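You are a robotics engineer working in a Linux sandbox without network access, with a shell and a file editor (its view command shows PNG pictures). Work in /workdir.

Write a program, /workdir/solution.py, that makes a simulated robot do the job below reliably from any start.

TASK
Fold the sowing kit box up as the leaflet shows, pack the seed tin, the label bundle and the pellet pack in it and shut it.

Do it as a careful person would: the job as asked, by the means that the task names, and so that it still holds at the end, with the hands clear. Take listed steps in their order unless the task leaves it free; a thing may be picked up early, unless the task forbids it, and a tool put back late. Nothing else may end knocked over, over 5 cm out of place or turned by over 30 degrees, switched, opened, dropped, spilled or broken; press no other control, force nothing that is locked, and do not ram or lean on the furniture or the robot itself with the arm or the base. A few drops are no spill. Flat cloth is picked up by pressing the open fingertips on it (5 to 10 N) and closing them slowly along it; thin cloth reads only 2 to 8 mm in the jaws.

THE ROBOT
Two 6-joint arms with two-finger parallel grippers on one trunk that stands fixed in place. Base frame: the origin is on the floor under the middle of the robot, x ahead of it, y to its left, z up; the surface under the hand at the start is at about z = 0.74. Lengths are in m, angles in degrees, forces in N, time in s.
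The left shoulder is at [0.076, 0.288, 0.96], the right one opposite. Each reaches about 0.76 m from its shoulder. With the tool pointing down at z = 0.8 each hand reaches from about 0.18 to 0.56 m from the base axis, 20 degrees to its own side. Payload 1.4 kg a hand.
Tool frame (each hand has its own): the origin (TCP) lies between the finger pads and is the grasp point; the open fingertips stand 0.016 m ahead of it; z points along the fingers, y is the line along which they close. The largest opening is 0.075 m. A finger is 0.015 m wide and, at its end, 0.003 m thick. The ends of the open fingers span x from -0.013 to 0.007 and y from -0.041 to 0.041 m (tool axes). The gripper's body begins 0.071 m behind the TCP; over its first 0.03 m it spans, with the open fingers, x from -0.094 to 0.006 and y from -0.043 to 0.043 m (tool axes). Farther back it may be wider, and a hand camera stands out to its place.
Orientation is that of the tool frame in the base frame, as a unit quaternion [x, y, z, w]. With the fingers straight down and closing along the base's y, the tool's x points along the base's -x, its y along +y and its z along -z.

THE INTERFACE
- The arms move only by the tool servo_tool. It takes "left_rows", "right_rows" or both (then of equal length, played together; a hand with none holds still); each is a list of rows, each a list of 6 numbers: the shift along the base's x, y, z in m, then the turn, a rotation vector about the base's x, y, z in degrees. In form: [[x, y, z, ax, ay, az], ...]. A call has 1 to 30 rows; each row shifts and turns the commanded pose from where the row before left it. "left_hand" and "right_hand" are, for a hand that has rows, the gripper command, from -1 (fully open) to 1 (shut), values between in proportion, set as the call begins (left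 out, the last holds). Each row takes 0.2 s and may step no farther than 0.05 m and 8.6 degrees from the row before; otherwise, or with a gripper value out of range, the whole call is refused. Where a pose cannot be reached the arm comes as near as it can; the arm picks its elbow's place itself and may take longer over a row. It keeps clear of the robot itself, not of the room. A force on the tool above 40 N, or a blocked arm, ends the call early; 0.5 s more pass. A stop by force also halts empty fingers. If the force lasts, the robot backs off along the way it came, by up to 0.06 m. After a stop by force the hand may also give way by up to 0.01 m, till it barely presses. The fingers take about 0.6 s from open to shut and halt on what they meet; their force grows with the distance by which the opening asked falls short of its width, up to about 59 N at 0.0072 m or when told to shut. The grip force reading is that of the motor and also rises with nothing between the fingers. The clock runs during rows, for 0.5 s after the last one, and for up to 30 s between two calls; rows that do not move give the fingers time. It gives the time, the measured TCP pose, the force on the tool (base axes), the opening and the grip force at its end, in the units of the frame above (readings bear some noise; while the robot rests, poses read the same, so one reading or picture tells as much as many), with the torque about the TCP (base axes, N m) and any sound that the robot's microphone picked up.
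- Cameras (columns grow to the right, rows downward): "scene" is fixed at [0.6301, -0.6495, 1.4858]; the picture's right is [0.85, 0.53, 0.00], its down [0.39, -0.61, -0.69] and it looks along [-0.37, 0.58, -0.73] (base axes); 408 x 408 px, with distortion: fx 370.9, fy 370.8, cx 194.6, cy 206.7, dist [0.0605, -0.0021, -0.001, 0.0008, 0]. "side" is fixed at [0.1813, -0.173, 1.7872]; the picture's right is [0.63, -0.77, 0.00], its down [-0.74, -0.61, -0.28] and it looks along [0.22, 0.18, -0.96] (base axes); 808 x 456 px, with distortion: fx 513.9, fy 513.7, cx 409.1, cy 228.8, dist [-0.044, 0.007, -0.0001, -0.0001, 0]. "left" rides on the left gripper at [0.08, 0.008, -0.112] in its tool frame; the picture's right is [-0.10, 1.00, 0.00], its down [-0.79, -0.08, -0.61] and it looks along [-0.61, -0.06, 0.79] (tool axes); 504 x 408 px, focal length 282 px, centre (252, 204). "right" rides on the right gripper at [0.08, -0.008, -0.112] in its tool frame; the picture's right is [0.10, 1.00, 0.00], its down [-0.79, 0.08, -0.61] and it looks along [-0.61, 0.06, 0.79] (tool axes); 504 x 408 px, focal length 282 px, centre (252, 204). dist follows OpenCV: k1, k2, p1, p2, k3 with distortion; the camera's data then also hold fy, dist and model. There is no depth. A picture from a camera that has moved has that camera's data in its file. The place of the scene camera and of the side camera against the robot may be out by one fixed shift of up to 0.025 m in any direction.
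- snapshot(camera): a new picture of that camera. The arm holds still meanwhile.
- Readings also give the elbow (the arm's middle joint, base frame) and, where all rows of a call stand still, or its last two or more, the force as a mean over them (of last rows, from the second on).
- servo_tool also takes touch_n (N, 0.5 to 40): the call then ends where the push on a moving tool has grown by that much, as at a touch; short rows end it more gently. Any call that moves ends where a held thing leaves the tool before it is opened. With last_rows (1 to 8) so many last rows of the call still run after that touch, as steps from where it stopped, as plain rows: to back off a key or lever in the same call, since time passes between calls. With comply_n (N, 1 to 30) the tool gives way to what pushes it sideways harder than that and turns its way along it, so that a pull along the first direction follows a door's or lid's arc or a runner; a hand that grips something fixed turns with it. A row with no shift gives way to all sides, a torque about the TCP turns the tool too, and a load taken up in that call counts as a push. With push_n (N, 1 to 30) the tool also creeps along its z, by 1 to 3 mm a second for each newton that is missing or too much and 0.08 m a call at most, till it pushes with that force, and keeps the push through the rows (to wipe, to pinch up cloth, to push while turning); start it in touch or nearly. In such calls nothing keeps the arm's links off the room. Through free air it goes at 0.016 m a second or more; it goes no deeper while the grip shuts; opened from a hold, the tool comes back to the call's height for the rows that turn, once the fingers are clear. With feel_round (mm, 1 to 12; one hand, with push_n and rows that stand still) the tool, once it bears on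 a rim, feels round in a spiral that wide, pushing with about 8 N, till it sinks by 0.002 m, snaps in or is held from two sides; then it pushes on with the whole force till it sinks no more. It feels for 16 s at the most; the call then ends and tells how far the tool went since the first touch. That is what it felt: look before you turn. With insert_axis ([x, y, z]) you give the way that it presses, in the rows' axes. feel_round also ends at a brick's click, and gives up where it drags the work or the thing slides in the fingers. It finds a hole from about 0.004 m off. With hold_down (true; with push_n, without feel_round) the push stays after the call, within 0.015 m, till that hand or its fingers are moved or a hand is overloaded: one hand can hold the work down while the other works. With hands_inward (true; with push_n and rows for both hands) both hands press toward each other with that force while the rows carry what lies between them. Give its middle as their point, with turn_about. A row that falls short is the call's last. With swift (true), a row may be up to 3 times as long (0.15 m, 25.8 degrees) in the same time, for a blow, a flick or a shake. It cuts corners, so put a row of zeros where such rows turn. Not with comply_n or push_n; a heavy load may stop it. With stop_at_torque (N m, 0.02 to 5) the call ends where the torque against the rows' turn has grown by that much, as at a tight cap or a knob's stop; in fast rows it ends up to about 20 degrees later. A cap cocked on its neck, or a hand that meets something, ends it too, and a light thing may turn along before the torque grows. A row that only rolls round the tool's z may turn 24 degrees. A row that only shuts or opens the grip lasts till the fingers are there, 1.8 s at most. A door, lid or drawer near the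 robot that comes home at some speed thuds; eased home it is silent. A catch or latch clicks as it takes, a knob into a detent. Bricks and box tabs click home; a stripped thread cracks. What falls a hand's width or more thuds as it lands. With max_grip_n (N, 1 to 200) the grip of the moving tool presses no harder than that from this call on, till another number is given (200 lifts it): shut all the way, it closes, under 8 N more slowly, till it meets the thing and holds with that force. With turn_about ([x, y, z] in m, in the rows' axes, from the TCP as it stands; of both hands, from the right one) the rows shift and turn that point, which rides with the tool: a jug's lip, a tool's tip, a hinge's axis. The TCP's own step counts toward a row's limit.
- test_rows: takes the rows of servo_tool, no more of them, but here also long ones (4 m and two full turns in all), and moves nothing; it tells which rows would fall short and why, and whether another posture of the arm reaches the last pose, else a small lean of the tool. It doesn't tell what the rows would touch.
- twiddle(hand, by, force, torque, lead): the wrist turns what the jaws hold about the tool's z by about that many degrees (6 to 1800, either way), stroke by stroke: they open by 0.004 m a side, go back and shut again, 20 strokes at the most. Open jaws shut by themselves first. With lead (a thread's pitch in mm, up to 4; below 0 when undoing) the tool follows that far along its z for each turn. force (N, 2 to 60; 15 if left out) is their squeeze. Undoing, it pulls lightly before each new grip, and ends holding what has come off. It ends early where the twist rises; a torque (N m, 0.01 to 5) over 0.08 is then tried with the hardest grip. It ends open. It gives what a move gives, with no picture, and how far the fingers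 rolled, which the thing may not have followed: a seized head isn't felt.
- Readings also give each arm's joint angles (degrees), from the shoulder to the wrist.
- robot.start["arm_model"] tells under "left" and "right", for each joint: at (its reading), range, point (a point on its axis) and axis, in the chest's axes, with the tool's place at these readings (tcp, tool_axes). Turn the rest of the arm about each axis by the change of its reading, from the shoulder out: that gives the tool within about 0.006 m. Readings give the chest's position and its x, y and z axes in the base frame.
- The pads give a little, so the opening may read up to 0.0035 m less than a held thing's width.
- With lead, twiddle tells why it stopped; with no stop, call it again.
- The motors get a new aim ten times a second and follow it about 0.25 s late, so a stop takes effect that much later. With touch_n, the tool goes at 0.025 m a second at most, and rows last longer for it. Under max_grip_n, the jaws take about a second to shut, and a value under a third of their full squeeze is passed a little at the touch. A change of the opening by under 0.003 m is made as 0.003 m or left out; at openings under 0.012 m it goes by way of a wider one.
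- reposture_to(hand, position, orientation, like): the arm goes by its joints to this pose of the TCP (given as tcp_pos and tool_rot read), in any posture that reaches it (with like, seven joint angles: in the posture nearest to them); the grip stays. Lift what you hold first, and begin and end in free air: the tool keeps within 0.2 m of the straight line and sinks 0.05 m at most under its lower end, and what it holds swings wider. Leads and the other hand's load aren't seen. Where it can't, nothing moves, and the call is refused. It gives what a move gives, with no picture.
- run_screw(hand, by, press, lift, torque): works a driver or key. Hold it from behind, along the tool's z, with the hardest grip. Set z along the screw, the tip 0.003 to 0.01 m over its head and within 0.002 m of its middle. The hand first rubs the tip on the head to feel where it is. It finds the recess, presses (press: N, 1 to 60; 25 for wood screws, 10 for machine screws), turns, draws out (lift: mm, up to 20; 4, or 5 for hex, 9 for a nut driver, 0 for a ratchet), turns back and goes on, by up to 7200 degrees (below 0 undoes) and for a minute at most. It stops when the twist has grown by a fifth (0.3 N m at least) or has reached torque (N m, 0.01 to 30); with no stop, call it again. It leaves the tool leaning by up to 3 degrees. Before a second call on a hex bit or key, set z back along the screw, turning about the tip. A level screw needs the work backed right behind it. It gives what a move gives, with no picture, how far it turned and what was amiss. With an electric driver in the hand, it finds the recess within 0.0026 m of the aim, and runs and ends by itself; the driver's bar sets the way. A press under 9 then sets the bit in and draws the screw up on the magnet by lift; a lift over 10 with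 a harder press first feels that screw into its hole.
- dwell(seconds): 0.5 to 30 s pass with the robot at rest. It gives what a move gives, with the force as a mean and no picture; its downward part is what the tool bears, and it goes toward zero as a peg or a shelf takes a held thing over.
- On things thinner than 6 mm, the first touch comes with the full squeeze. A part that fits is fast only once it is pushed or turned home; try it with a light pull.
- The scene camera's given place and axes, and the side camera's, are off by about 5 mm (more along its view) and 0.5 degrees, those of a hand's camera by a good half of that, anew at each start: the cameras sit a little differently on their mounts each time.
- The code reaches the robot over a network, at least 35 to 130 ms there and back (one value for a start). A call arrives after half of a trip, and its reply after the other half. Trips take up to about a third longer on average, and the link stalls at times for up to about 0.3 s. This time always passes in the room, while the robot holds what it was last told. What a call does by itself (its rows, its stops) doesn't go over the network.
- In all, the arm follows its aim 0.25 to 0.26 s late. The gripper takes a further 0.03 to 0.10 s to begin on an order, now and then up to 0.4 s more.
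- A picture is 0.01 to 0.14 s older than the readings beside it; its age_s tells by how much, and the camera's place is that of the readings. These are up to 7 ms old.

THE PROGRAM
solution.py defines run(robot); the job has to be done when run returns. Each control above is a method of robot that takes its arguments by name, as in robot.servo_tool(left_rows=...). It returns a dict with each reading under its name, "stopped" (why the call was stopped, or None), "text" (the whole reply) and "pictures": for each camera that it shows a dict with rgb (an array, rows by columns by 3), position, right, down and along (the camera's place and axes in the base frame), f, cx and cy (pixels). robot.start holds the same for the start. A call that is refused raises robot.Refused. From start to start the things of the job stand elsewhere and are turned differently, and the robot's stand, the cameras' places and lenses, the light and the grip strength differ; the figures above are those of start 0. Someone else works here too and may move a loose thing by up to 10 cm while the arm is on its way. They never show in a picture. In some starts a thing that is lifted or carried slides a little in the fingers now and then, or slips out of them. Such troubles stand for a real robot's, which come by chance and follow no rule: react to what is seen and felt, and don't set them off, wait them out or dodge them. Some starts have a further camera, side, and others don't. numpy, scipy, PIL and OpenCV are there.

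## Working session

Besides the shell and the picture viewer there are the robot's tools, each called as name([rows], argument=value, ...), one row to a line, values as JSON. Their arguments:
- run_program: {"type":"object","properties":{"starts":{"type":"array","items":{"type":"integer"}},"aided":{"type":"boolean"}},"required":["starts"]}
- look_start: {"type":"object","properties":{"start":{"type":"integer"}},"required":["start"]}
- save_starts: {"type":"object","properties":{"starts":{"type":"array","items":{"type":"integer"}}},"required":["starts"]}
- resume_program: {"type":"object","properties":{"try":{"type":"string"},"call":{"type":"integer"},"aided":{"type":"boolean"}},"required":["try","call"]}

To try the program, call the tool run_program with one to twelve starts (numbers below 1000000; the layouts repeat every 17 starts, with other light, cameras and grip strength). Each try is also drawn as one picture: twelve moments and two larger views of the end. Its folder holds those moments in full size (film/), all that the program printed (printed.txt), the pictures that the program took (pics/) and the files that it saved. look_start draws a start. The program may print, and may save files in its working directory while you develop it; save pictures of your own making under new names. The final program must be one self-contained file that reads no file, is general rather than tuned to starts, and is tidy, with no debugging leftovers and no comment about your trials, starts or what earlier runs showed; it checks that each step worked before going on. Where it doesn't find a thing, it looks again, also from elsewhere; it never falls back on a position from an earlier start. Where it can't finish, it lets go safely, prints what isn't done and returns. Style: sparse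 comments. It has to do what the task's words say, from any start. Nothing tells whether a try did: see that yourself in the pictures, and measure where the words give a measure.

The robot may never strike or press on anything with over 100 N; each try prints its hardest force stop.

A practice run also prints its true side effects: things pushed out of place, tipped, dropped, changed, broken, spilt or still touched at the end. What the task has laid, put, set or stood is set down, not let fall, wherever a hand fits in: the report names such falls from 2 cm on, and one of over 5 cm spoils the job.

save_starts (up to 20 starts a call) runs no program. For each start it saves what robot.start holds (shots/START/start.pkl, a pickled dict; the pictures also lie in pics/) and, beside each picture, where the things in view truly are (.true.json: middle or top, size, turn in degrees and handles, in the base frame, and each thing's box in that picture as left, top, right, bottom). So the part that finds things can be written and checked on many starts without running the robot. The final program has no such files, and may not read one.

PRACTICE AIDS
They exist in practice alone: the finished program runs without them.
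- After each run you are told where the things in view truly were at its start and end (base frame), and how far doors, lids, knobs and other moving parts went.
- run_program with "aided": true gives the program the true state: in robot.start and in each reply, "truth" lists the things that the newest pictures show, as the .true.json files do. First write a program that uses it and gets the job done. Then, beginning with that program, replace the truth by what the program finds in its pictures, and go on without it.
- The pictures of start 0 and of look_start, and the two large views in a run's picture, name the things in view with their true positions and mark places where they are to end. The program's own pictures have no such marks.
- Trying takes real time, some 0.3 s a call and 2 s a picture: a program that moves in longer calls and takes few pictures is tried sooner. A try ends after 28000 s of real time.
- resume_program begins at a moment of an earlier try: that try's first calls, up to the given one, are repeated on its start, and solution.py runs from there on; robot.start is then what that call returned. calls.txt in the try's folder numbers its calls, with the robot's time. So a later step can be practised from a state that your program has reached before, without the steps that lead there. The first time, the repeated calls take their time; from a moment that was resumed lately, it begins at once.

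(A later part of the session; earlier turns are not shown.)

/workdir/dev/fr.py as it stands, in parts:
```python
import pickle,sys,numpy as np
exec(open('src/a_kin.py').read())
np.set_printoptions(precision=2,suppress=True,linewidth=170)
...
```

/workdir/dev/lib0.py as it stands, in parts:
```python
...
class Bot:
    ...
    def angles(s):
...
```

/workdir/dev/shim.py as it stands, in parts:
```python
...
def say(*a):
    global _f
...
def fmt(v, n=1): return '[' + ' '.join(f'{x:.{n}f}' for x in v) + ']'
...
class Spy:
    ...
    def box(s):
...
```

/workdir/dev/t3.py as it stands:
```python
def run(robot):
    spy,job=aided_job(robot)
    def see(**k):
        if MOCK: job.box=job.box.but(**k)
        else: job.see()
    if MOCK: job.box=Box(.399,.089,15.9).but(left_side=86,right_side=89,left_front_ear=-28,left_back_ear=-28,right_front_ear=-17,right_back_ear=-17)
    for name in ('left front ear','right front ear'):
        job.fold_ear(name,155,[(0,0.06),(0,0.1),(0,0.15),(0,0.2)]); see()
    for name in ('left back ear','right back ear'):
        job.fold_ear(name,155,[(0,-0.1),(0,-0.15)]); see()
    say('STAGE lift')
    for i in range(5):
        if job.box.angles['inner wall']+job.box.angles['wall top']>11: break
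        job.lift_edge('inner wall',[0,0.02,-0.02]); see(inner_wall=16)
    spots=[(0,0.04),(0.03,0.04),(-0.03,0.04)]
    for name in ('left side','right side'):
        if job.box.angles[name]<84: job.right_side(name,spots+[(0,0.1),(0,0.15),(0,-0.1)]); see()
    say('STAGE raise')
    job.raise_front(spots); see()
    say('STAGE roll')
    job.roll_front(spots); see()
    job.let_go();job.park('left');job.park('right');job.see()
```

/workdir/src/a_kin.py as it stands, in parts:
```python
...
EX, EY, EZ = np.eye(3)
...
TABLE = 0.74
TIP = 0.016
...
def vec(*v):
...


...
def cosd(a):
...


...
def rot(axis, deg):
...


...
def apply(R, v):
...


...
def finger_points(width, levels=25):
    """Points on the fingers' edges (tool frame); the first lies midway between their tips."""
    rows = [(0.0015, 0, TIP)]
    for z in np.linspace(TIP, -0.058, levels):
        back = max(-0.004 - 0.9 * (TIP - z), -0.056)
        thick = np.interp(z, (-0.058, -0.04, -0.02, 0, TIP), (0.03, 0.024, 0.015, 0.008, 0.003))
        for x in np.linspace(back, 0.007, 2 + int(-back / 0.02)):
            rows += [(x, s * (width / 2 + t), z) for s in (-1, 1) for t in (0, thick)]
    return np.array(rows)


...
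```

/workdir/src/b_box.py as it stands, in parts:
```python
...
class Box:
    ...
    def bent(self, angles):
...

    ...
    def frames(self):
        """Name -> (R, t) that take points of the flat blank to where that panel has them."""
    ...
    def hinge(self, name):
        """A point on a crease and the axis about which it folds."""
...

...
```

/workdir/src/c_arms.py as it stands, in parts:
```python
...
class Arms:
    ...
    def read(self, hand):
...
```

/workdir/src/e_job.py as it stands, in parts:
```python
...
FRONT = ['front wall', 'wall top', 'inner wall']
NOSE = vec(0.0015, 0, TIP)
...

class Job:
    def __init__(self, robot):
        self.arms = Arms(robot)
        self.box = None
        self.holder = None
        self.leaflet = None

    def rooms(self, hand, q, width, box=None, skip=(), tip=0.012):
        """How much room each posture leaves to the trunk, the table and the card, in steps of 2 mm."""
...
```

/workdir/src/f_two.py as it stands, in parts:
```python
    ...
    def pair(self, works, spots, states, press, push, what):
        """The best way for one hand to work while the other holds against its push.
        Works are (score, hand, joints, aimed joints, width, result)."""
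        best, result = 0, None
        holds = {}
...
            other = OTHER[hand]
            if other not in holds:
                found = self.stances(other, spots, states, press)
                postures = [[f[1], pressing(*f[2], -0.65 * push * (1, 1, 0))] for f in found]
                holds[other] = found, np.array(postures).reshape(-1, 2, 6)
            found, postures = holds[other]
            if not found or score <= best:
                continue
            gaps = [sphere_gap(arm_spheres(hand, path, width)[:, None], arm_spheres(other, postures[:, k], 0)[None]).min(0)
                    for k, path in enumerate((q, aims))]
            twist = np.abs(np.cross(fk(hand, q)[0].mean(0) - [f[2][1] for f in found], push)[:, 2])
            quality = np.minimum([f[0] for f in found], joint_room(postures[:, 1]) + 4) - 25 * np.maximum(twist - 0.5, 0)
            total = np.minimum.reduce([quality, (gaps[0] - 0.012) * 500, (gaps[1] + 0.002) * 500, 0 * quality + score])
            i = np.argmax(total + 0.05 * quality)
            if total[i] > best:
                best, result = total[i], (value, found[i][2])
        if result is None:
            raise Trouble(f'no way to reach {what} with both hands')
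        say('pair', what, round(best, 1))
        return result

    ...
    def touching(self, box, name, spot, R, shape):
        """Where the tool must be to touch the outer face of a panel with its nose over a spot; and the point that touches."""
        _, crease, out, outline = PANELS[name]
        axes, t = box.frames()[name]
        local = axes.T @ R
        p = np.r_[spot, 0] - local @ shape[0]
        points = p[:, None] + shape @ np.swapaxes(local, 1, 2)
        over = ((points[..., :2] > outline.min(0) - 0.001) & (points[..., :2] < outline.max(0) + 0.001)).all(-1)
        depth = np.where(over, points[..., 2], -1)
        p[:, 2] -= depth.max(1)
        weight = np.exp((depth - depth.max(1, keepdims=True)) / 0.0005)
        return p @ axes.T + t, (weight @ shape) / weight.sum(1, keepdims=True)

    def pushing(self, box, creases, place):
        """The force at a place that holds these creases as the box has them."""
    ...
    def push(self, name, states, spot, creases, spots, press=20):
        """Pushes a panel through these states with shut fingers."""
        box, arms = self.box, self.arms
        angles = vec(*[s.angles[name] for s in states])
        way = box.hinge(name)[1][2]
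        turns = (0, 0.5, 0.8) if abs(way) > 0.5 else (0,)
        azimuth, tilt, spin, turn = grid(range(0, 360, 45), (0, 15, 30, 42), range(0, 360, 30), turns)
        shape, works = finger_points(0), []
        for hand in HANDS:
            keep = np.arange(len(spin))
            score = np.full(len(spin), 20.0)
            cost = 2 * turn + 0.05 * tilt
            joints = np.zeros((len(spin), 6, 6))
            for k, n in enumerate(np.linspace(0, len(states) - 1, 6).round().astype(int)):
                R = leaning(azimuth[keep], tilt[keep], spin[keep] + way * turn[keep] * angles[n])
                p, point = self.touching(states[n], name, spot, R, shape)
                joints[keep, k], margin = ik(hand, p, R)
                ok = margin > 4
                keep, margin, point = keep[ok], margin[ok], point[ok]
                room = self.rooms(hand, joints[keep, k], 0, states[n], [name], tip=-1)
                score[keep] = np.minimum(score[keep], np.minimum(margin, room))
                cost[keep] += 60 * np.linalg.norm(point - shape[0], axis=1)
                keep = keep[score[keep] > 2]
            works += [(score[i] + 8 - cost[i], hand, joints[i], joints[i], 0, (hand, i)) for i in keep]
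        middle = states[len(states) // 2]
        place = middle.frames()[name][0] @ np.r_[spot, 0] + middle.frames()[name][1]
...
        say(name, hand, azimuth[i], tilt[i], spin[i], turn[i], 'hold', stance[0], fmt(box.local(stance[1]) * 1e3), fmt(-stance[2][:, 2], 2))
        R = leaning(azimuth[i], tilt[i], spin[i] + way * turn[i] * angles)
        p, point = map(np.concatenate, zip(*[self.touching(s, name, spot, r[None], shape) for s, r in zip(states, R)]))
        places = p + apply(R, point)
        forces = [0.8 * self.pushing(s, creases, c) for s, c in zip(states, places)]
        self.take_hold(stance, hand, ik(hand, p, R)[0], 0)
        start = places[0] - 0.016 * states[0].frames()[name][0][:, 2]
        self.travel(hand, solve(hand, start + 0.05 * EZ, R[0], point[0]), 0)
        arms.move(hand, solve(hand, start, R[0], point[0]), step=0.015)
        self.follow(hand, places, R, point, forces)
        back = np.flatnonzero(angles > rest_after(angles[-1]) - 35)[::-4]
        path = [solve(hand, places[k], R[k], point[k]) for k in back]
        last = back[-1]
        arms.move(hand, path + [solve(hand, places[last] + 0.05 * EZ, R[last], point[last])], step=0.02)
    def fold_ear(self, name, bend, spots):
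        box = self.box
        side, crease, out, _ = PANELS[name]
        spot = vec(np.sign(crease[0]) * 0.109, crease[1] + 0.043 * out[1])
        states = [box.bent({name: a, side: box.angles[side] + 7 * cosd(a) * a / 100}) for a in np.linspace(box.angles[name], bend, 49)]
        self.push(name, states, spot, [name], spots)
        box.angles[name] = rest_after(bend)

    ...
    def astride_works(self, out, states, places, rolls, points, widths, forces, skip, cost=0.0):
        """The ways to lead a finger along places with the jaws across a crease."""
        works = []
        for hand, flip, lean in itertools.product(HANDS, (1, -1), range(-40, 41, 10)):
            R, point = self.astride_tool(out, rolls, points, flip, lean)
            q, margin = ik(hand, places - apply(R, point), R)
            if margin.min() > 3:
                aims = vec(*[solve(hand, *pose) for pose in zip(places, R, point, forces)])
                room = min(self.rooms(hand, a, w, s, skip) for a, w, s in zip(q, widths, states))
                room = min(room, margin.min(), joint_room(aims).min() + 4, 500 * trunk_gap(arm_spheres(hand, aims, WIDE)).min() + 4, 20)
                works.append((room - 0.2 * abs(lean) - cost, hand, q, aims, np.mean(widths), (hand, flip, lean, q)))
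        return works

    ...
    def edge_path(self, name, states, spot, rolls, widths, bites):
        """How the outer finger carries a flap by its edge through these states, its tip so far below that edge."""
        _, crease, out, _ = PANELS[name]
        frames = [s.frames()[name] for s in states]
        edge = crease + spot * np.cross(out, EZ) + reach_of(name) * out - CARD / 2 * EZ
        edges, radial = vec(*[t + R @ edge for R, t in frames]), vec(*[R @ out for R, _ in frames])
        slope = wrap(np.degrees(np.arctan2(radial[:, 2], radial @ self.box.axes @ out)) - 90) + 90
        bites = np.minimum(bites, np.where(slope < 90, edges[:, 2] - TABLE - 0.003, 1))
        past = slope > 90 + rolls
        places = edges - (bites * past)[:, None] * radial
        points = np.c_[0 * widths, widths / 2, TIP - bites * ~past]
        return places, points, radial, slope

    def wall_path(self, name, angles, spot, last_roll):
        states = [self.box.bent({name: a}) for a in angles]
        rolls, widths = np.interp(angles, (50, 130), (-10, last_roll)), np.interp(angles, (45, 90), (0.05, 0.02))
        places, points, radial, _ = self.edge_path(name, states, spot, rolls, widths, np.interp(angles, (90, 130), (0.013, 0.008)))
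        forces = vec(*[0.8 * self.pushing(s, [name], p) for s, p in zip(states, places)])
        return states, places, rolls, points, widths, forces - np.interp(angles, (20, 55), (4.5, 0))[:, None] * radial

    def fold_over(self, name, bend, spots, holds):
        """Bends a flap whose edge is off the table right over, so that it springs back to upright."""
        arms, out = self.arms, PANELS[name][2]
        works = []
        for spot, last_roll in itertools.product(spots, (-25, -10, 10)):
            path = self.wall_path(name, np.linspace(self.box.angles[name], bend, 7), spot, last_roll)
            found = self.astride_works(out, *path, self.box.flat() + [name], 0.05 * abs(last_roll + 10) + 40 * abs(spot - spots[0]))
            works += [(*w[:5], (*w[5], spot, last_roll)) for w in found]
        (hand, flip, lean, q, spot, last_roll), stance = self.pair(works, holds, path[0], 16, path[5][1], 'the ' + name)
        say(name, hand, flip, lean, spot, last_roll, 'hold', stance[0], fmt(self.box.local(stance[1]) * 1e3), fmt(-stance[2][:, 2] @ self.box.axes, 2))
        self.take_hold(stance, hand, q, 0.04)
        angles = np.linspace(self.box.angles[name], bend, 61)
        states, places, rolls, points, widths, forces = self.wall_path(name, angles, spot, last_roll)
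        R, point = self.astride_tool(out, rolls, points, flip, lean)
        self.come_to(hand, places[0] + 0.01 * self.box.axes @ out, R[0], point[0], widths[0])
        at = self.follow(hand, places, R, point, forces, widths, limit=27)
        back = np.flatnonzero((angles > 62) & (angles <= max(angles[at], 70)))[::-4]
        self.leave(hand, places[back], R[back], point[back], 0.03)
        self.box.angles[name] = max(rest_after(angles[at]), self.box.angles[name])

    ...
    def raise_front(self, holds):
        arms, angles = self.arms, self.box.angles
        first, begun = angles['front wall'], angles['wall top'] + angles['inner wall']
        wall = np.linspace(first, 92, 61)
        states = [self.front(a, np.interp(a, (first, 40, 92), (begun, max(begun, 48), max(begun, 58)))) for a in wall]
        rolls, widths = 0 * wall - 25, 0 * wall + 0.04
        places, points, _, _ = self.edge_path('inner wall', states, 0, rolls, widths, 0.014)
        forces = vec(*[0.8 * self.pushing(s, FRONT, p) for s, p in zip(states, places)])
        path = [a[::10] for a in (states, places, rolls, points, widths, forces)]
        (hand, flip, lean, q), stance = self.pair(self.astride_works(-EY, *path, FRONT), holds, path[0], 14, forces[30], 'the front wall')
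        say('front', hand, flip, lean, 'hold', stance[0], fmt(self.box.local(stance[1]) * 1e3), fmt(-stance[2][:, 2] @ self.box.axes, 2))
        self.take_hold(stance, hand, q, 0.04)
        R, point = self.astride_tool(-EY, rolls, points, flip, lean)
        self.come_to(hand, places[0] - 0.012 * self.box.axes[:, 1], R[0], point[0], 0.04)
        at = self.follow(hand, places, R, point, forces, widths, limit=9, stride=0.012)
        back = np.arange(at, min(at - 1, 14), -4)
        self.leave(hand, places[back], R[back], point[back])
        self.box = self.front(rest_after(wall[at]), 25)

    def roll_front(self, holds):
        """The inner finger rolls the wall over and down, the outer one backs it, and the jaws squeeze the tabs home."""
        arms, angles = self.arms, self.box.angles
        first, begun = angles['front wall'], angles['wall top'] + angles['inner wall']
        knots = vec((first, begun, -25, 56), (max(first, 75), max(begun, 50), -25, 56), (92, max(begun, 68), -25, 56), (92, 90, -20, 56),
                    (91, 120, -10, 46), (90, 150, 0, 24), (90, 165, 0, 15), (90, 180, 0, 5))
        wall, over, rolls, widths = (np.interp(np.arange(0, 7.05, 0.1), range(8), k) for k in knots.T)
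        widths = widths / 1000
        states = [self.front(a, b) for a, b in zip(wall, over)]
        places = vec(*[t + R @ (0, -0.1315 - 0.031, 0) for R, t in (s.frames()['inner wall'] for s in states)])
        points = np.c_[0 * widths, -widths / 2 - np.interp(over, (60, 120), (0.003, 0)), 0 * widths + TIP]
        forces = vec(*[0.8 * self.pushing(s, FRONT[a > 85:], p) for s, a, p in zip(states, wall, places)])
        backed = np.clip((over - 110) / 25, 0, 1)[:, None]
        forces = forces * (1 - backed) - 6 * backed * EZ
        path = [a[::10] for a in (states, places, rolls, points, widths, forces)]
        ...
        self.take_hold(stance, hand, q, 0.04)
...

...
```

```bash
cd /workdir; ./oe | sed -E 's/[LR]\[[^]]*\] w0 f\[[^]]*\] ?//' | cut -c1-190 > /tmp/l; sed '/STAGE raise/,$d' /tmp/l | grep -v "^#"; sed -n '/STAGE raise/,$p' /tmp/l | grep -v '^#[0-9]* *$'
```

```text
== box 399 89 15.9 LS=86 LBE=-28 RS=89 RBE=-18
pair the left front ear 20.0
left front ear right 270.0 30.0 300.0 0.5 hold left [-0.0 60.0 3.0] [-0.00 -0.00 1.00]
== box 399 89 15.8 WT=1 IW=1 LS=83 LFE=-4 LBE=-28 RS=89 RFE=-17 RBE=-18
pair the right front ear 19.4
right front ear right 225.0 30.0 300.0 0.0 hold left [-0.0 100.0 3.0] [0.00 0.26 0.97]
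== box 399 90 15.7 FW=-1 WT=1 IW=1 LS=83 LFE=-4 LBE=-28 RS=85 RFE=32 RBE=-17
pair the left back ear 18.5
left back ear left 45.0 15.0 60.0 0.0 hold right [-0.0 -100.0 3.0] [-0.00 -0.26 0.97]
== box 399 90 15.7 WT=1 IW=1 LS=73 LFE=-4 LBE=79 RS=85 RFE=32 RBE=-17
pair the right back ear 19.4
right back ear left 135.0 42.0 330.0 0.0 hold right [-0.0 -100.0 3.0] [-0.26 0.00 0.97]
== box 399 90 15.7 WT=1 IW=1 LS=73 LFE=-4 LBE=79 RS=75 RFE=32 RBE=78
STAGE lift
lift inner wall right -1 -20 48 [-20.0 -128.0 3.0]
  shut 44.8 expected 49.8
== box 397 87 15.9 WT=1 IW=20 LS=73 LFE=-4 LBE=79 RS=75 RFE=32 RBE=78
pair the left side 19.4
left side right 270.0 42.0 90.0 0.0 hold left [30.0 40.0 3.0] [0.18 0.18 0.97]
== box 397 87 15.9 WT=1 IW=20 LS=86 LFE=-4 LBE=79 RS=75 RFE=32 RBE=78
pair the right side 18.5
right side left 135.0 42.0 0.0 0.0 hold right [-0.0 -100.0 3.0] [-0.00 -0.00 1.00]
== box 397 87 15.9 WT=1 IW=20 LS=86 LFE=-4 LBE=79 RS=89 RFE=32 RBE=78
STAGE raise
pair the front wall 8.1
front right -1 -40 hold left [0.0 40.0 3.0] [-0.24 0.44 0.87]
#154 R[14 -165 84] w40 f[0 0 -1]
#155 R[15 -164 23] w40 f[0 -1 0]
#156 R[14 -153 24] w40 f[0 1 -1] IW=22 | err 0 1 [0 -1 -3] slid [1 0 0] ff [0 0.9 0.1] felt [2.2 2 -2.5]
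#157 R[14 -150 33] w40 f[0 1 0] FW=3 WT=3 IW=25 | err 5 4 [-2 0 4] slid [-1 -1 0] ff [0 0.6 0.4] felt [-0.1 0.8 1.3]
#158 R[12 -147 45] w40 f[-1 0 1] WT=6 IW=32 | err 8 8 [1 2 1] slid [0 -1 0] ff [0 0.5 0.6] felt [-0.3 0.7 1.9]
#159 R[16 -135 62] w40 f[0 -1 0] FW=0 WT=0 IW=21 | err 12 13 [-2 -2 -4] slid [0 -1 0] ff [0 0.5 0.9] felt [-0.2 0.7 1.0]
#160 R[7 -116 73] w40 f[0 0 0] | err 17 20 [-3 -8 -5] slid [1 0 0] ff [0 1.3 0.9] felt [0.6 0.6 -0.1]
#161 R[0 -101 77] w40 f[0 0 0] | err 25 26 [4 -6 3] slid [-1 -1 0] ff [0 2 0.1] felt [0.2 0 0.5]
#162 R[1 -90 86] w40 f[0 0 1] | err 32 32 [4 -1 2] ff [0 2.2 -0.2] felt [0.1 -0.3 0.7]
#163 R[3 -76 92] w40 f[0 0 0] | err 38 39 [2 -1 0] ff [0 2.2 -0.5] felt [0.3 0.1 -0.2]
#164 R[5 -61 93] w40 f[2 1 0] | err 45 45 [0 -1 -1] ff [0 2.2 -0.9] felt [1 0.7 -1.2]
#165 R[2 -50 89] w40 f[0 0 1] | err 51 51 [2 1 3] slid [0 -1 0] ff [0 2.2 -1.2] felt [1.3 0.7 -1.2]
#166 R[2 -38 85] w40 f[1 1 -1] | err 57 56 [2 3 3] slid [-1 0 0] ff [0 2.1 -1.6] felt [1.6 0.8 -1.5]
#167 R[2 -30 84] w40 f[-1 0 0] | err 60 60 [1 0 1] slid [-1 -1 0] ff [0 2.1 -1.8] felt [1.4 1 -1.6]
#168 R[10 -126 121] w40 f[1 0 0]
== box 397 87 15.9 IW=21 LS=86 LFE=-4 LBE=79 RS=89 RFE=32 RBE=78
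STAGE roll
```

```bash
cd /workdir; sed '/STAGE lift/,$d' /tmp/l | head -50; ./oe | sed -n '3,22p' | cut -c1-120
```

```text
== box 399 89 15.9 LS=86 LBE=-28 RS=89 RBE=-18
pair the left front ear 20.0
left front ear right 270.0 30.0 300.0 0.5 hold left [-0.0 60.0 3.0] [-0.00 -0.00 1.00]
#2 
#3 
#4 
#5 
#6 
#7 LS=80 LFE=-27
#8 R[-114 -117 34] w0 f[4 4 -7] | err 0 0 [17 0 -5] ff [0.1 0 0.0] felt [4.8 4.6 -7.0]
#9 R[-65 -121 37] w0 f[2 3 -6] LS=97 LFE=15 box 399 90 16.0 | err 3 5 [-22 0 -9] slid [-2 -3 0] ff [0.3 0 0.0] felt [2.4 4.3 -6.2]
#10 R[-64 -120 37] w0 f[3 3 -6] | err 7 9 [-9 2 -8] slid [-2 -2 0] ff [0.5 0.2 0.0] felt [1.3 4.2 -7.2]
#11 R[-55 -118 36] w0 f[2 7 -8] FW=-4 WT=2 IW=2 BW=1 LS=110 box 399 90 16.0 tilt1 | err 11 10 [-8 4 -6] slid [-2 -3 0] ff [0.7 0.4 0.0] felt [1.3 6.5 -9.2]
#12 R[-50 -117 34] w0 f[0 7 -11] FW=-7 IW=3 BW=2 LS=118 LFE=16 box 399 90 15.9 tilt2 | err 13 13 [-9 4 -4] slid [-2 -3 0] ff [0.7 0.6 0.0] felt [0.7 7.9 -10.2]
#13 R[-77 -94 8] w0 f[0 1 0] FW=0 WT=1 IW=1 BW=0 LS=83 LFE=-5 box 399 89 15.9 | err 17 16 [24 -12 23] slid [-2 -4 0] ff [0.6 0.8 0.0] felt [0.1 -1.3 1.2]
#14 R[-54 -98 25] w0 f[1 0 -1] LFE=-4 | err 20 18 [7 2 5] ff [0.5 1 0.0] felt [0 -0.8 0.9]
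#15 R[-44 -90 33] w0 f[1 0 0] | err 22 24 [-1 -4 -2] slid [-1 -1 0] ff [0.4 1.1 0.0] felt [0 0.2 -0.5]
#16 R[-44 -80 32] w0 f[-2 -1 0] | err 28 28 [3 0 0] slid [-1 -1 0] ff [0 1.3 0.0] felt [0.1 0.5 -0.6]
#17 R[-46 -70 32] w0 f[1 1 0] | err 32 33 [4 -1 2] slid [-1 -1 0] ff [-0.3 1.4 0] felt [0 0.1 0]
#18 R[-51 -59 32] w0 f[1 0 0] | err 37 38 [5 0 3] slid [-1 -1 0] ff [-0.7 1.3 -0.1] felt [0 -0.6 0.7]
#19 R[-57 -50 32] w0 f[-1 0 0] | err 42 43 [4 1 3] slid [-1 -1 0] ff [-1.1 1.2 -0.2] felt [0.2 -0.5 0.9]
#20 R[-67 -42 33] w0 f[-3 0 2] | err 47 48 [5 3 2] ff [-1.4 0.9 -0.3] felt [0.3 -0.4 0.4]
#21  box 399 89 15.8
== box 399 89 15.8 WT=1 IW=1 LS=83 LFE=-4 LBE=-28 RS=89 RFE=-17 RBE=-18
pair the right front ear 19.4
right front ear right 225.0 30.0 300.0 0.0 hold left [-0.0 100.0 3.0] [0.00 0.26 0.97]
#23 
#24 
#25 
#26 
#27 
#28 
#29 
#30 
#31 R[122 -105 22] w0 f[-4 -1 1] | err 0 0 [3 0 5] ff [-0.1 0 0.0] felt [-0.3 -0.5 1.0]
#32 R[119 -108 26] w0 f[-2 0 0] | err 1 1 [1 0 1] ff [-0.2 -0.1 0.0] felt [0.1 -0.3 0.8]
#33 R[111 -115 28] w0 f[-3 -1 1] RFE=-14 | err 4 4 [2 0 0] ff [-0.5 0 0.0] felt [-0.3 -0.4 0.6]
#34 R[101 -118 29] w0 f[-1 0 0] RFE=-4 | err 7 7 [0 -2 -1] ff [-0.6 0.1 0.0] felt [-0.8 -0.5 1.0]
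#35 R[91 -120 31] w0 f[-3 0 1] RFE=5 | err 10 10 [-2 -1 -2] ff [-0.6 0.2 0.0] felt [-0.6 -0.3 0.7]
#36 R[80 -121 32] w0 f[-2 0 0] RS=91 RFE=14 | err 13 12 [-2 0 -3] ff [-0.5 0.3 0] felt [-0.4 0 0]
#37 R[73 -120 31] w0 f[-3 1 0] RS=95 RFE=18 | err 15 14 [-3 1 -1] ff [-0.5 0.3 0] felt [-0.7 -0.4 -0.2]
#38 R[68 -118 31] w0 f[-3 0 0] FW=-1 RS=97 RFE=23 | err 16 15 [-2 1 -2] ff [-0.5 0.4 0] felt [-1.3 -0.3 -0.2]
#39 R[66 -117 30] w0 f[-2 2 0] RFE=24 | err 17 16 [-3 2 -1] ff [-0.5 0.4 0] felt [-1.2 0 -0.5]
#40 R[61 -115 31] w0 f[-4 0 -1] FW=-3 BW=1 RS=98 RFE=29 box 399 89 15.8 tilt1 | err 19 17 [-5 4 -2] ff [-0.5 0.5 0] felt [-1.6 1.1 -0.7]
#41 R[60 -114 31] w0 f[-3 2 -1] RFE=30 | err 19 17 [-5 3 -2] ff [-0.5 0.5 0] felt [-1.8 1.8 -0.9]
#42 R[59 -113 31] w0 f[-2 2 -2] FW=-4 WT=2 RS=99 RFE=31 | err 19 18 [-3 3 -2] slid [0 -1 0] ff [-0.5 0.5 0] felt [-1.9 2.4 -1.1]
#43 R[58 -112 31] w0 f[-2 4 -2] RS=100 RFE=32 box 399 89 15.7 tilt1 | err 20 19 [-5 3 -2] slid [-1 -2 0] ff [-0.4 0.6 0] felt [-2.2 2.9 -1.5]
#44 R[52 -109 31] w0 f[-3 4 -3] FW=-6 WT=3 IW=2 BW=2 RFE=38 box 399 90 15.8 tilt2 | err 22 20 [-5 5 -2] slid [0 -1 0] ff [-0.4 0.7 0] felt [-1.9 3.8 -2.1]
#45 R[50 -107 32] w0 f[-2 7 -5] FW=-7 RFE=42 | err 23 22 [-5 6 -3] slid [0 -1 0] ff [-0.4 0.8 0] felt [-2.1 4.9 -2.8]
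#46 R[34 -82 30] w0 f[-1 1 -1] FW=-2 WT=1 IW=1 BW=0 RS=92 RFE=82 box 399 90 15.7 | err 24 29 [9 -16 -2] slid [-1 -2 0] ff [-0.4 0.9 0] felt [-1.2 2.8 -2.6]
left front ear right 270.0 30.0 300.0 0.5 hold left [-0.0 60.0 3.0] [-0.00 -0.00 1.00]
#2 L[-5 65 74] w0 f[0 1 -1]
#3 L[-4 65 13] w0 f[1 0 -1]
#4 L[-6 67 3] w0 f[-1 0 -2]
#5 L[-5 68 1] w0 f[1 0 -18]
#6 R[-111 -117 77] w0 f[0 -1 0]
#7 R[-114 -116 34] w0 f[3 4 -4] LS=80 LFE=-27
#8 L[-6 68 1] w0 f[-1 0 -20] R[-114 -117 34] w0 f[4 4 -7] | err 0 0 [17 0 -5] ff [0.1 0 0.0] felt [4.8 4.6 -7.0]
#9 L[-8 65 1] w0 f[-4 -2 -18] R[-65 -121 37] w0 f[2 3 -6] LS=97 LFE=15 box 399 90 16.0 | err 3 5 [-22 0 -9] slid [-2 -3 
#10 L[-7 65 1] w0 f[-1 -1 -19] R[-64 -120 37] w0 f[3 3 -6] | err 7 9 [-9 2 -8] slid [-2 -2 0] ff [0.5 0.2 0.0] felt [1.3
#11 L[-7 65 2] w0 f[-1 -1 -21] R[-55 -118 36] w0 f[2 7 -8] FW=-4 WT=2 IW=2 BW=1 LS=110 box 399 90 16.0 tilt1 | err 11 10
#12 L[-7 64 2] w0 f[0 -4 -19] R[-50 -117 34] w0 f[0 7 -11] FW=-7 IW=3 BW=2 LS=118 LFE=16 box 399 90 15.9 tilt2 | err 13 
#13 L[-7 65 2] w0 f[0 -3 -17] R[-77 -94 8] w0 f[0 1 0] FW=0 WT=1 IW=1 BW=0 LS=83 LFE=-5 box 399 89 15.9 | err 17 16 [24 
#14 L[-6 68 1] w0 f[0 3 -19] R[-54 -98 25] w0 f[1 0 -1] LFE=-4 | err 20 18 [7 2 5] ff [0.5 1 0.0] felt [0 -0.8 0.9]
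#15 L[-6 68 1] w0 f[0 -1 -20] R[-44 -90 33] w0 f[1 0 0] | err 22 24 [-1 -4 -2] slid [-1 -1 0] ff [0.4 1.1 0.0] felt [0 0
#16 L[-6 68 1] w0 f[0 0 -20] R[-44 -80 32] w0 f[-2 -1 0] | err 28 28 [3 0 0] slid [-1 -1 0] ff [0 1.3 0.0] felt [0.1 0.5
#17 L[-6 67 1] w0 f[0 -1 -18] R[-46 -70 32] w0 f[1 1 0] | err 32 33 [4 -1 2] slid [-1 -1 0] ff [-0.3 1.4 0] felt [0 0.1 
#18 L[-6 68 1] w0 f[-1 0 -19] R[-51 -59 32] w0 f[1 0 0] | err 37 38 [5 0 3] slid [-1 -1 0] ff [-0.7 1.3 -0.1] felt [0 -0
#19 L[-6 67 1] w0 f[0 0 -19] R[-57 -50 32] w0 f[-1 0 0] | err 42 43 [4 1 3] slid [-1 -1 0] ff [-1.1 1.2 -0.2] felt [0.2 
#20 L[-6 68 1] w0 f[0 1 -18] R[-67 -42 33] w0 f[-3 0 2] | err 47 48 [5 3 2] ff [-1.4 0.9 -0.3] felt [0.3 -0.4 0.4]
```

```bash
cd /workdir; python - <<'E'
s=open('src/a_kin.py').read()
s=s.replace("2 + int(-back / 0.02)","2 + int(-back / 0.012)")
open('src/a_kin.py','w').write(s)
s=open('src/f_two.py').read()
s=s.replace("outline.min(0) - 0.001) & (points[..., :2] < outline.max(0) + 0.001)","outline.min(0) - 0.007) & (points[..., :2] < outline.max(0) + 0.007)")
s=s.replace("turns = (0, 0.5, 0.8) if","turns = (0, 0.45, 0.8) if")
s=s.replace("cost = 2 * turn + 0.05 * tilt","cost = 0.08 * tilt")
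s=s.replace("cost[keep] += 60 * np.linalg.norm(point - shape[0], axis=1)","cost[keep] += (150 if k < 4 else 50) * np.maximum(np.linalg.norm(point - shape[0], axis=1) - 0.007, 0)")
s=s.replace("score[i] + 8 - cost[i]","score[i] + 4 - cost[i]")
s=s.replace("spot = vec(np.sign(crease[0]) * 0.109, crease[1] + 0.043 * out[1])","spot = vec(np.sign(crease[0]) * 0.099, crease[1] + 0.044 * out[1])")
s=s.replace("box.bent({name: a, side: box.angles[side] + 7 * cosd(a) * a / 100})","box.bent({name: a, side: box.angles[side] + min(5 * cosd(a) * a / 100, 0)})")
s=s.replace("say(name, hand, azimuth[i], tilt[i], spin[i], turn[i], 'hold'","say(name, hand, azimuth[i], tilt[i], spin[i], turn[i], 'hold'")
s=s.replace("        places = p + apply(R, point)\n","        places = p + apply(R, point)\n        say('   contact', fmt(np.linalg.norm(point - NOSE, axis=1)[::6] * 1e3, 0))\n")
s=s.replace('''        bites = np.minimum(bites, np.where(slope < 90, edges[:, 2] - TABLE - 0.003, 1))
        past = slope > 90 + rolls
        places = edges - (bites * past)[:, None] * radial
        points = np.c_[0 * widths, widths / 2, TIP - bites * ~past]
        return places, points, radial, slope
''','''        bites = np.minimum(bites, np.where(slope < 90, (edges[:, 2] - TABLE - 0.004) / cosd(rolls), 1))
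        down = np.where((slope > 90 + rolls)[:, None], radial, rot(self.box.hinge(name)[1], rolls) @ EZ)
        return edges - bites[:, None] * down, np.c_[0 * widths, widths / 2, 0 * widths + TIP], edges, radial
''')
s=s.replace('''        places, points, radial, _ = self.edge_path(name, states, spot, rolls, widths, np.interp(angles, (90, 130), (0.013, 0.008)))
        forces = vec(*[0.8 * self.pushing(s, [name], p) for s, p in zip(states, places)])''','''        places, points, edges, radial = self.edge_path(name, states, spot, rolls, widths, np.interp(angles, (80, 130), (0.015, 0.008)))
        forces = vec(*[0.8 * self.pushing(s, [name], p) for s, p in zip(states, edges)])''')
s=s.replace('''        places, points, _, _ = self.edge_path('inner wall', states, 0, rolls, widths, 0.014)
        forces = vec(*[0.8 * self.pushing(s, FRONT, p) for s, p in zip(states, places)])''','''        places, points, edges, _ = self.edge_path('inner wall', states, 0, rolls, widths, np.interp(wall, (40, 70), (0.026, 0.018)))
        forces = vec(*[0.8 * self.pushing(s, FRONT, p) for s, p in zip(states, edges)])''')
s=s.replace("np.interp(a, (first, 40, 92), (begun, max(begun, 48), max(begun, 58)))","np.interp(a, (first, first + 12, 92), (begun, max(begun, 42), max(begun, 58)))")
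s=s.replace("FRONT[a > 85:]","FRONT[int(a > 85):]")
open('src/f_two.py','w').write(s)
s=open('dev/t3.py').read()
a=s.index("    say('STAGE lift')"); b=s.index("    spots=[")
blk=s[a:b]; s=s[:a]+s[b:]
s=s.replace("    for name in ('left front ear'",blk+"    for name in ('left front ear'",1)
open('dev/t3.py','w').write(s)
E
time ./mk dev/t3.py; grep -v "^#\|^      " /tmp/dry/out.txt
```

```text
== box 406 93 16.3 
STAGE lift
lift inner wall right -1 -20 48 [-20.0 -128.0 3.0]
  shut 3.0 expected 49.8
pair the left front ear 5.6
left front ear right 270.0 30.0 300.0 0.45 hold left [0.0 60.0 3.0] [-0.00 -0.00 1.00]
   contact [44 44 37 8 7 6 6 6 6]Traceback (most recent call last):
  File "/workdir/dev/dry.py", line 39, in <module>
    G={'__name__':'sol','MOCK':True};exec(compile(src,'solution.py','exec'),G);m=Mock();G['run'](m);print('dry ok, calls',m.n)
                                                                                        ~~~~~~~~^^^
  File "solution.py", line 926, in run
    job.fold_ear(name,155,[(0,0.06),(0,0.1),(0,0.15),(0,0.2)]); see()
    ~~~~~~~~~~~~^^^^^^^^^^^^^^^^^^^^^^^^^^^^^^^^^^^^^^^^^^^^^^
  File "solution.py", line 672, in fold_ear
    self.push(name, states, spot, [name], spots)
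    ~~~~~~~~~^^^^^^^^^^^^^^^^^^^^^^^^^^^^^^^^^^^
  File "solution.py", line 650, in push
    (hand, i), stance = self.pair(works, spots, states[::len(states) // 4], press, self.pushing(middle, creases, place), 'the ' + name)
                        ~~~~~~~~~^^^^^^^^^^^^^^^^^^^^^^^^^^^^^^^^^^^^^^^^^^^^^^^^^^^^^^^^^^^^^^^^^^^^^^^^^^^^^^^^^^^^^^^^^^^^^^^^^^^^^^
  File "solution.py", line 542, in pair
    raise Trouble(f'no way to reach {what} with both hands')
sol.Trouble: no way to reach the right front ear with both hands

real	0m6.552s
user	0m6.681s
sys	0m0.243s
```

```bash
cd /workdir; python - <<'E'
s=open('src/f_two.py').read()
s=s.replace('''        Works are (score, hand, joints, aimed joints, width, result)."""
        best, result = 0, None
        holds = {}
        for score, hand, q, aims, width, value in sorted(works, key=lambda w: -w[0])[:90]:''','''        Works are (room, cost, hand, joints, aimed joints, width, result)."""
        best, result = -np.inf, None
        holds = {}
        for room, cost, hand, q, aims, width, value in sorted(works, key=lambda w: w[1] - worth(w[0]))[:120]:''')
s=s.replace("if not found or score <= best:","if not found or worth(room) - cost <= best:")
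s=s.replace('''            total = np.minimum.reduce([quality, (gaps[0] - 0.012) * 500, (gaps[1] + 0.002) * 500, 0 * quality + score])
            i = np.argmax(total + 0.05 * quality)
''','''            total = worth(np.minimum.reduce([(gaps[0] - 0.012) * 500, (gaps[1] + 0.002) * 500, 0 * quality + room])) + 0.4 * quality - 8 - cost
            i = np.argmax(total)
''')
s=s.replace("works += [(score[i] + 4 - cost[i], hand,","works += [(score[i], cost[i], hand,")
s=s.replace("works.append((room - 0.2 * abs(lean) - cost, hand,","works.append((room, 0.15 * abs(lean) + cost, hand,")
s=s.replace("works += [(*w[:5], (*w[5], spot, last_roll)) for w in found]","works += [(*w[:6], (*w[6], spot, last_roll)) for w in found]")
s=s.replace("cost[keep] += (150 if k < 4 else 50) * np.maximum(np.linalg.norm(point - shape[0], axis=1) - 0.007, 0)","""stand_off = apply(R[ok], point - NOSE) @ states[n].frames()[name][0][:, 2]
                cost[keep] += (140 if k < 4 else 50) * np.maximum(stand_off - 0.008, 0)""")
s=s.replace("say('   contact', fmt(np.linalg.norm(point - NOSE, axis=1)[::6] * 1e3, 0))","say('   contact', fmt(np.linalg.norm(point - NOSE, axis=1)[::6] * 1e3, 0), fmt([1e3 * (r @ (c - NOSE)) @ s.frames()[name][0][:, 2] for r, c, s in zip(R, point, states)][::6], 0))")
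s=s.replace("box.angles[side] + min(5 * cosd(a) * a / 100, 0)","np.interp(a, (0, 40, 150), (box.angles[side], min(box.angles[side], 81), min(box.angles[side], 81) - 4))")
open('src/f_two.py','w').write(s)
s=open('src/e_job.py').read()
s=s.replace('''class Job:''','''def worth(room):
    """The first millimetres of room count most, and with none it cannot be done."""
    return np.where(room > 0, 20 * np.tanh(np.maximum(room, 0) / 9), -np.inf)


class Job:''')
open('src/e_job.py','w').write(s)
E
time ./mk dev/t3.py; grep -v "^#\|^      " /tmp/dry/out.txt
```

```text
dry ok, calls 166
== box 406 93 16.3 
STAGE lift
lift inner wall right -1 -20 48 [-20.0 -128.0 3.0]
  shut 3.0 expected 49.8
pair the left front ear 13.7
left front ear right 225.0 15.0 300.0 0.0 hold left [0.0 60.0 3.0] [0.00 0.26 0.97]
   contact [47 43 35 36 32 12 7 32 36] [30 16 9 10 8 6 5 8 13]
pair the right front ear 8.9
right front ear right 225.0 30.0 30.0 0.45 hold left [0.0 100.0 3.0] [-0.00 -0.00 1.00]
   contact [47 47 47 47 43 31 7 5 6] [28 30 30 25 16 6 4 3 3]
pair the left back ear 6.7
left back ear left 90.0 15.0 270.0 0.0 hold right [-0.0 -100.0 3.0] [-0.00 -0.26 0.97]
   contact [44 44 43 43 43 43 41 39 38] [25 24 20 24 27 25 20 18 15]
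pair the right back ear 13.6
right back ear left 0.0 0.0 90.0 0.0 hold right [-0.0 -100.0 3.0] [-0.00 -0.26 0.97]
   contact [37 40 40 40 32 33 35 35 35] [15 17 19 16 8 9 10 10 7]
STAGE raise
pair the front wall 8.9
front right -1 0 hold left [0.0 40.0 3.0] [0.18 0.64 0.74]
STAGE roll
pair the front wall 10.3
roll right -1 -10 hold left [0.0 40.0 3.0] [0.18 0.64 0.74]
jaws 0.003
== box 406 93 16.3 
real	0m19.984s
user	0m20.274s
sys	0m0.462s
```

resume_program(try="runs/035_start0", call=110, aided=true)

```text
start 0: the program ran to its end; ended at 530 s after 216 calls; force stops 0; side effects: none; picture: runs/037_start0/film.png
truly, at the start (base frame, m): sowing kit box middle [0.406, 0.093, 0.741], turned 16.0 degrees; seed tin middle [0.613, -0.158, 0.75], turned 118.0 degrees; sowing kit box inside top [0.406, 0.094, 0.743], turned 16.0 degrees; label bundle middle [0.431, -0.2, 0.749], turned -17.0 degrees; pellet pack middle [0.342, -0.332, 0.75], turned -178.0 degrees; sowing kit box left side middle [0.305, 0.063, 0.741], turned to -0.0 degrees (shut 90.0, open 0.0); sowing kit box left back ear middle [0.277, 0.159, 0.741], turned to 0.0 degrees (shut 90.0, open 0.0); sowing kit box left front ear middle [0.334, -0.036, 0.741], turned to -0.0 degrees (shut 90.0, open 0.0); sowing kit box back wall middle [0.378, 0.189, 0.741], turned to -0.0 degrees (shut 90.0, open 0.0); sowing kit box front wall middle [0.435, -0.004, 0.741], turned to -0.0 degrees (shut 90.0, open 0.0); sowing kit box wall top middle [0.442, -0.03, 0.741], turned to -0.0 degrees (shut 90.0, open 0.0); sowing kit box inner wall middle [0.45, -0.056, 0.741], turned to 0.0 degrees (shut 90.0, open 0.0); sowing kit box right side middle [0.508, 0.122, 0.741], turned to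 -0.0 degrees (shut 90.0, open 0.0); sowing kit box left lid wing middle [0.258, 0.257, 0.741], turned to 0.0 degrees (shut 90.0, open 0.0); sowing kit box lid middle [0.351, 0.281, 0.741], turned to 0.0 degrees (shut 90.0, open 0.0); sowing kit box right back ear middle [0.479, 0.218, 0.741], turned to 0.0 degrees (shut 90.0, open 0.0)
truly, at the end (base frame, m): sowing kit box middle [0.395, 0.088, 0.741], turned 16.0 degrees; seed tin middle [0.613, -0.158, 0.75], turned 118.0 degrees; sowing kit box inside top [0.394, 0.09, 0.743], turned 16.0 degrees; label bundle middle [0.431, -0.2, 0.749], turned -17.0 degrees; pellet pack middle [0.342, -0.332, 0.75], turned -178.0 degrees; sowing kit box lid flap middle [0.317, 0.365, 0.742], turned to 0.1 degrees (shut 90.0, open 0.0); sowing kit box lid middle [0.341, 0.277, 0.741], turned to -0.0 degrees (shut 90.0, open 0.0); sowing kit box right lid wing middle [0.432, 0.306, 0.742], turned to 0.1 degrees (shut 90.0, open 0.0); sowing kit box left lid wing middle [0.249, 0.254, 0.742], turned to 0.1 degrees (shut 90.0, open 0.0); sowing kit box right back ear middle [0.427, 0.178, 0.767], turned to 80.8 degrees (shut 90.0, open 0.0); sowing kit box back wall middle [0.367, 0.185, 0.741], turned to 0.0 degrees (shut 90.0, open 0.0); sowing kit box left back ear middle [0.319, 0.147, 0.767], turned to 82.6 degrees (shut 90.0, open 0.0); sowing kit box right side middle [0.474, 0.11, 0.766], turned to 87.7 degrees (shut 90.0, open 0.0); sowing kit box left side middle [0.314, 0.066, 0.766], turned to 85.6 degrees (shut 90.0, open 0.0); leaflet middle [0.672, 0.172, 0.873], turned -79.0 degrees; sowing kit box inner wall middle [0.418, 0.005, 0.796], turned to 71.0 degrees (shut 90.0, open 0.0)
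truly, parts that move: sowing kit box left side turns from 90 (shut) to 0 (open) degrees: -0 at the start, -0 to 92 on the way, 85.6 at the end; sowing kit box left back ear turns from 90 (shut) to 0 (open) degrees: 0 at the start, -28.5 to 158.3 on the way, 82.6 at the end; sowing kit box left front ear turns from 90 (shut) to 0 (open) degrees: -0 at the start, -28.5 to 144.8 on the way, 83.8 at the end; sowing kit box back wall turns from 90 (shut) to 0 (open) degrees: -0 at the start, -1.3 to 0.4 on the way, 0 at the end; sowing kit box front wall turns from 90 (shut) to 0 (open) degrees: -0 at the start, -0.2 to 91.2 on the way, 51.3 at the end; sowing kit box wall top turns from 90 (shut) to 0 (open) degrees: -0 at the start, -0.4 to 58.3 on the way, 31.6 at the end; sowing kit box inner wall turns from 90 (shut) to 0 (open) degrees: 0 at the start, 0 to 125.7 on the way, 71 at the end; sowing kit box right side turns from 90 (shut) to 0 (open) degrees: -0 at the start, -0 to 91.9 on the way, 87.7 at the end
```

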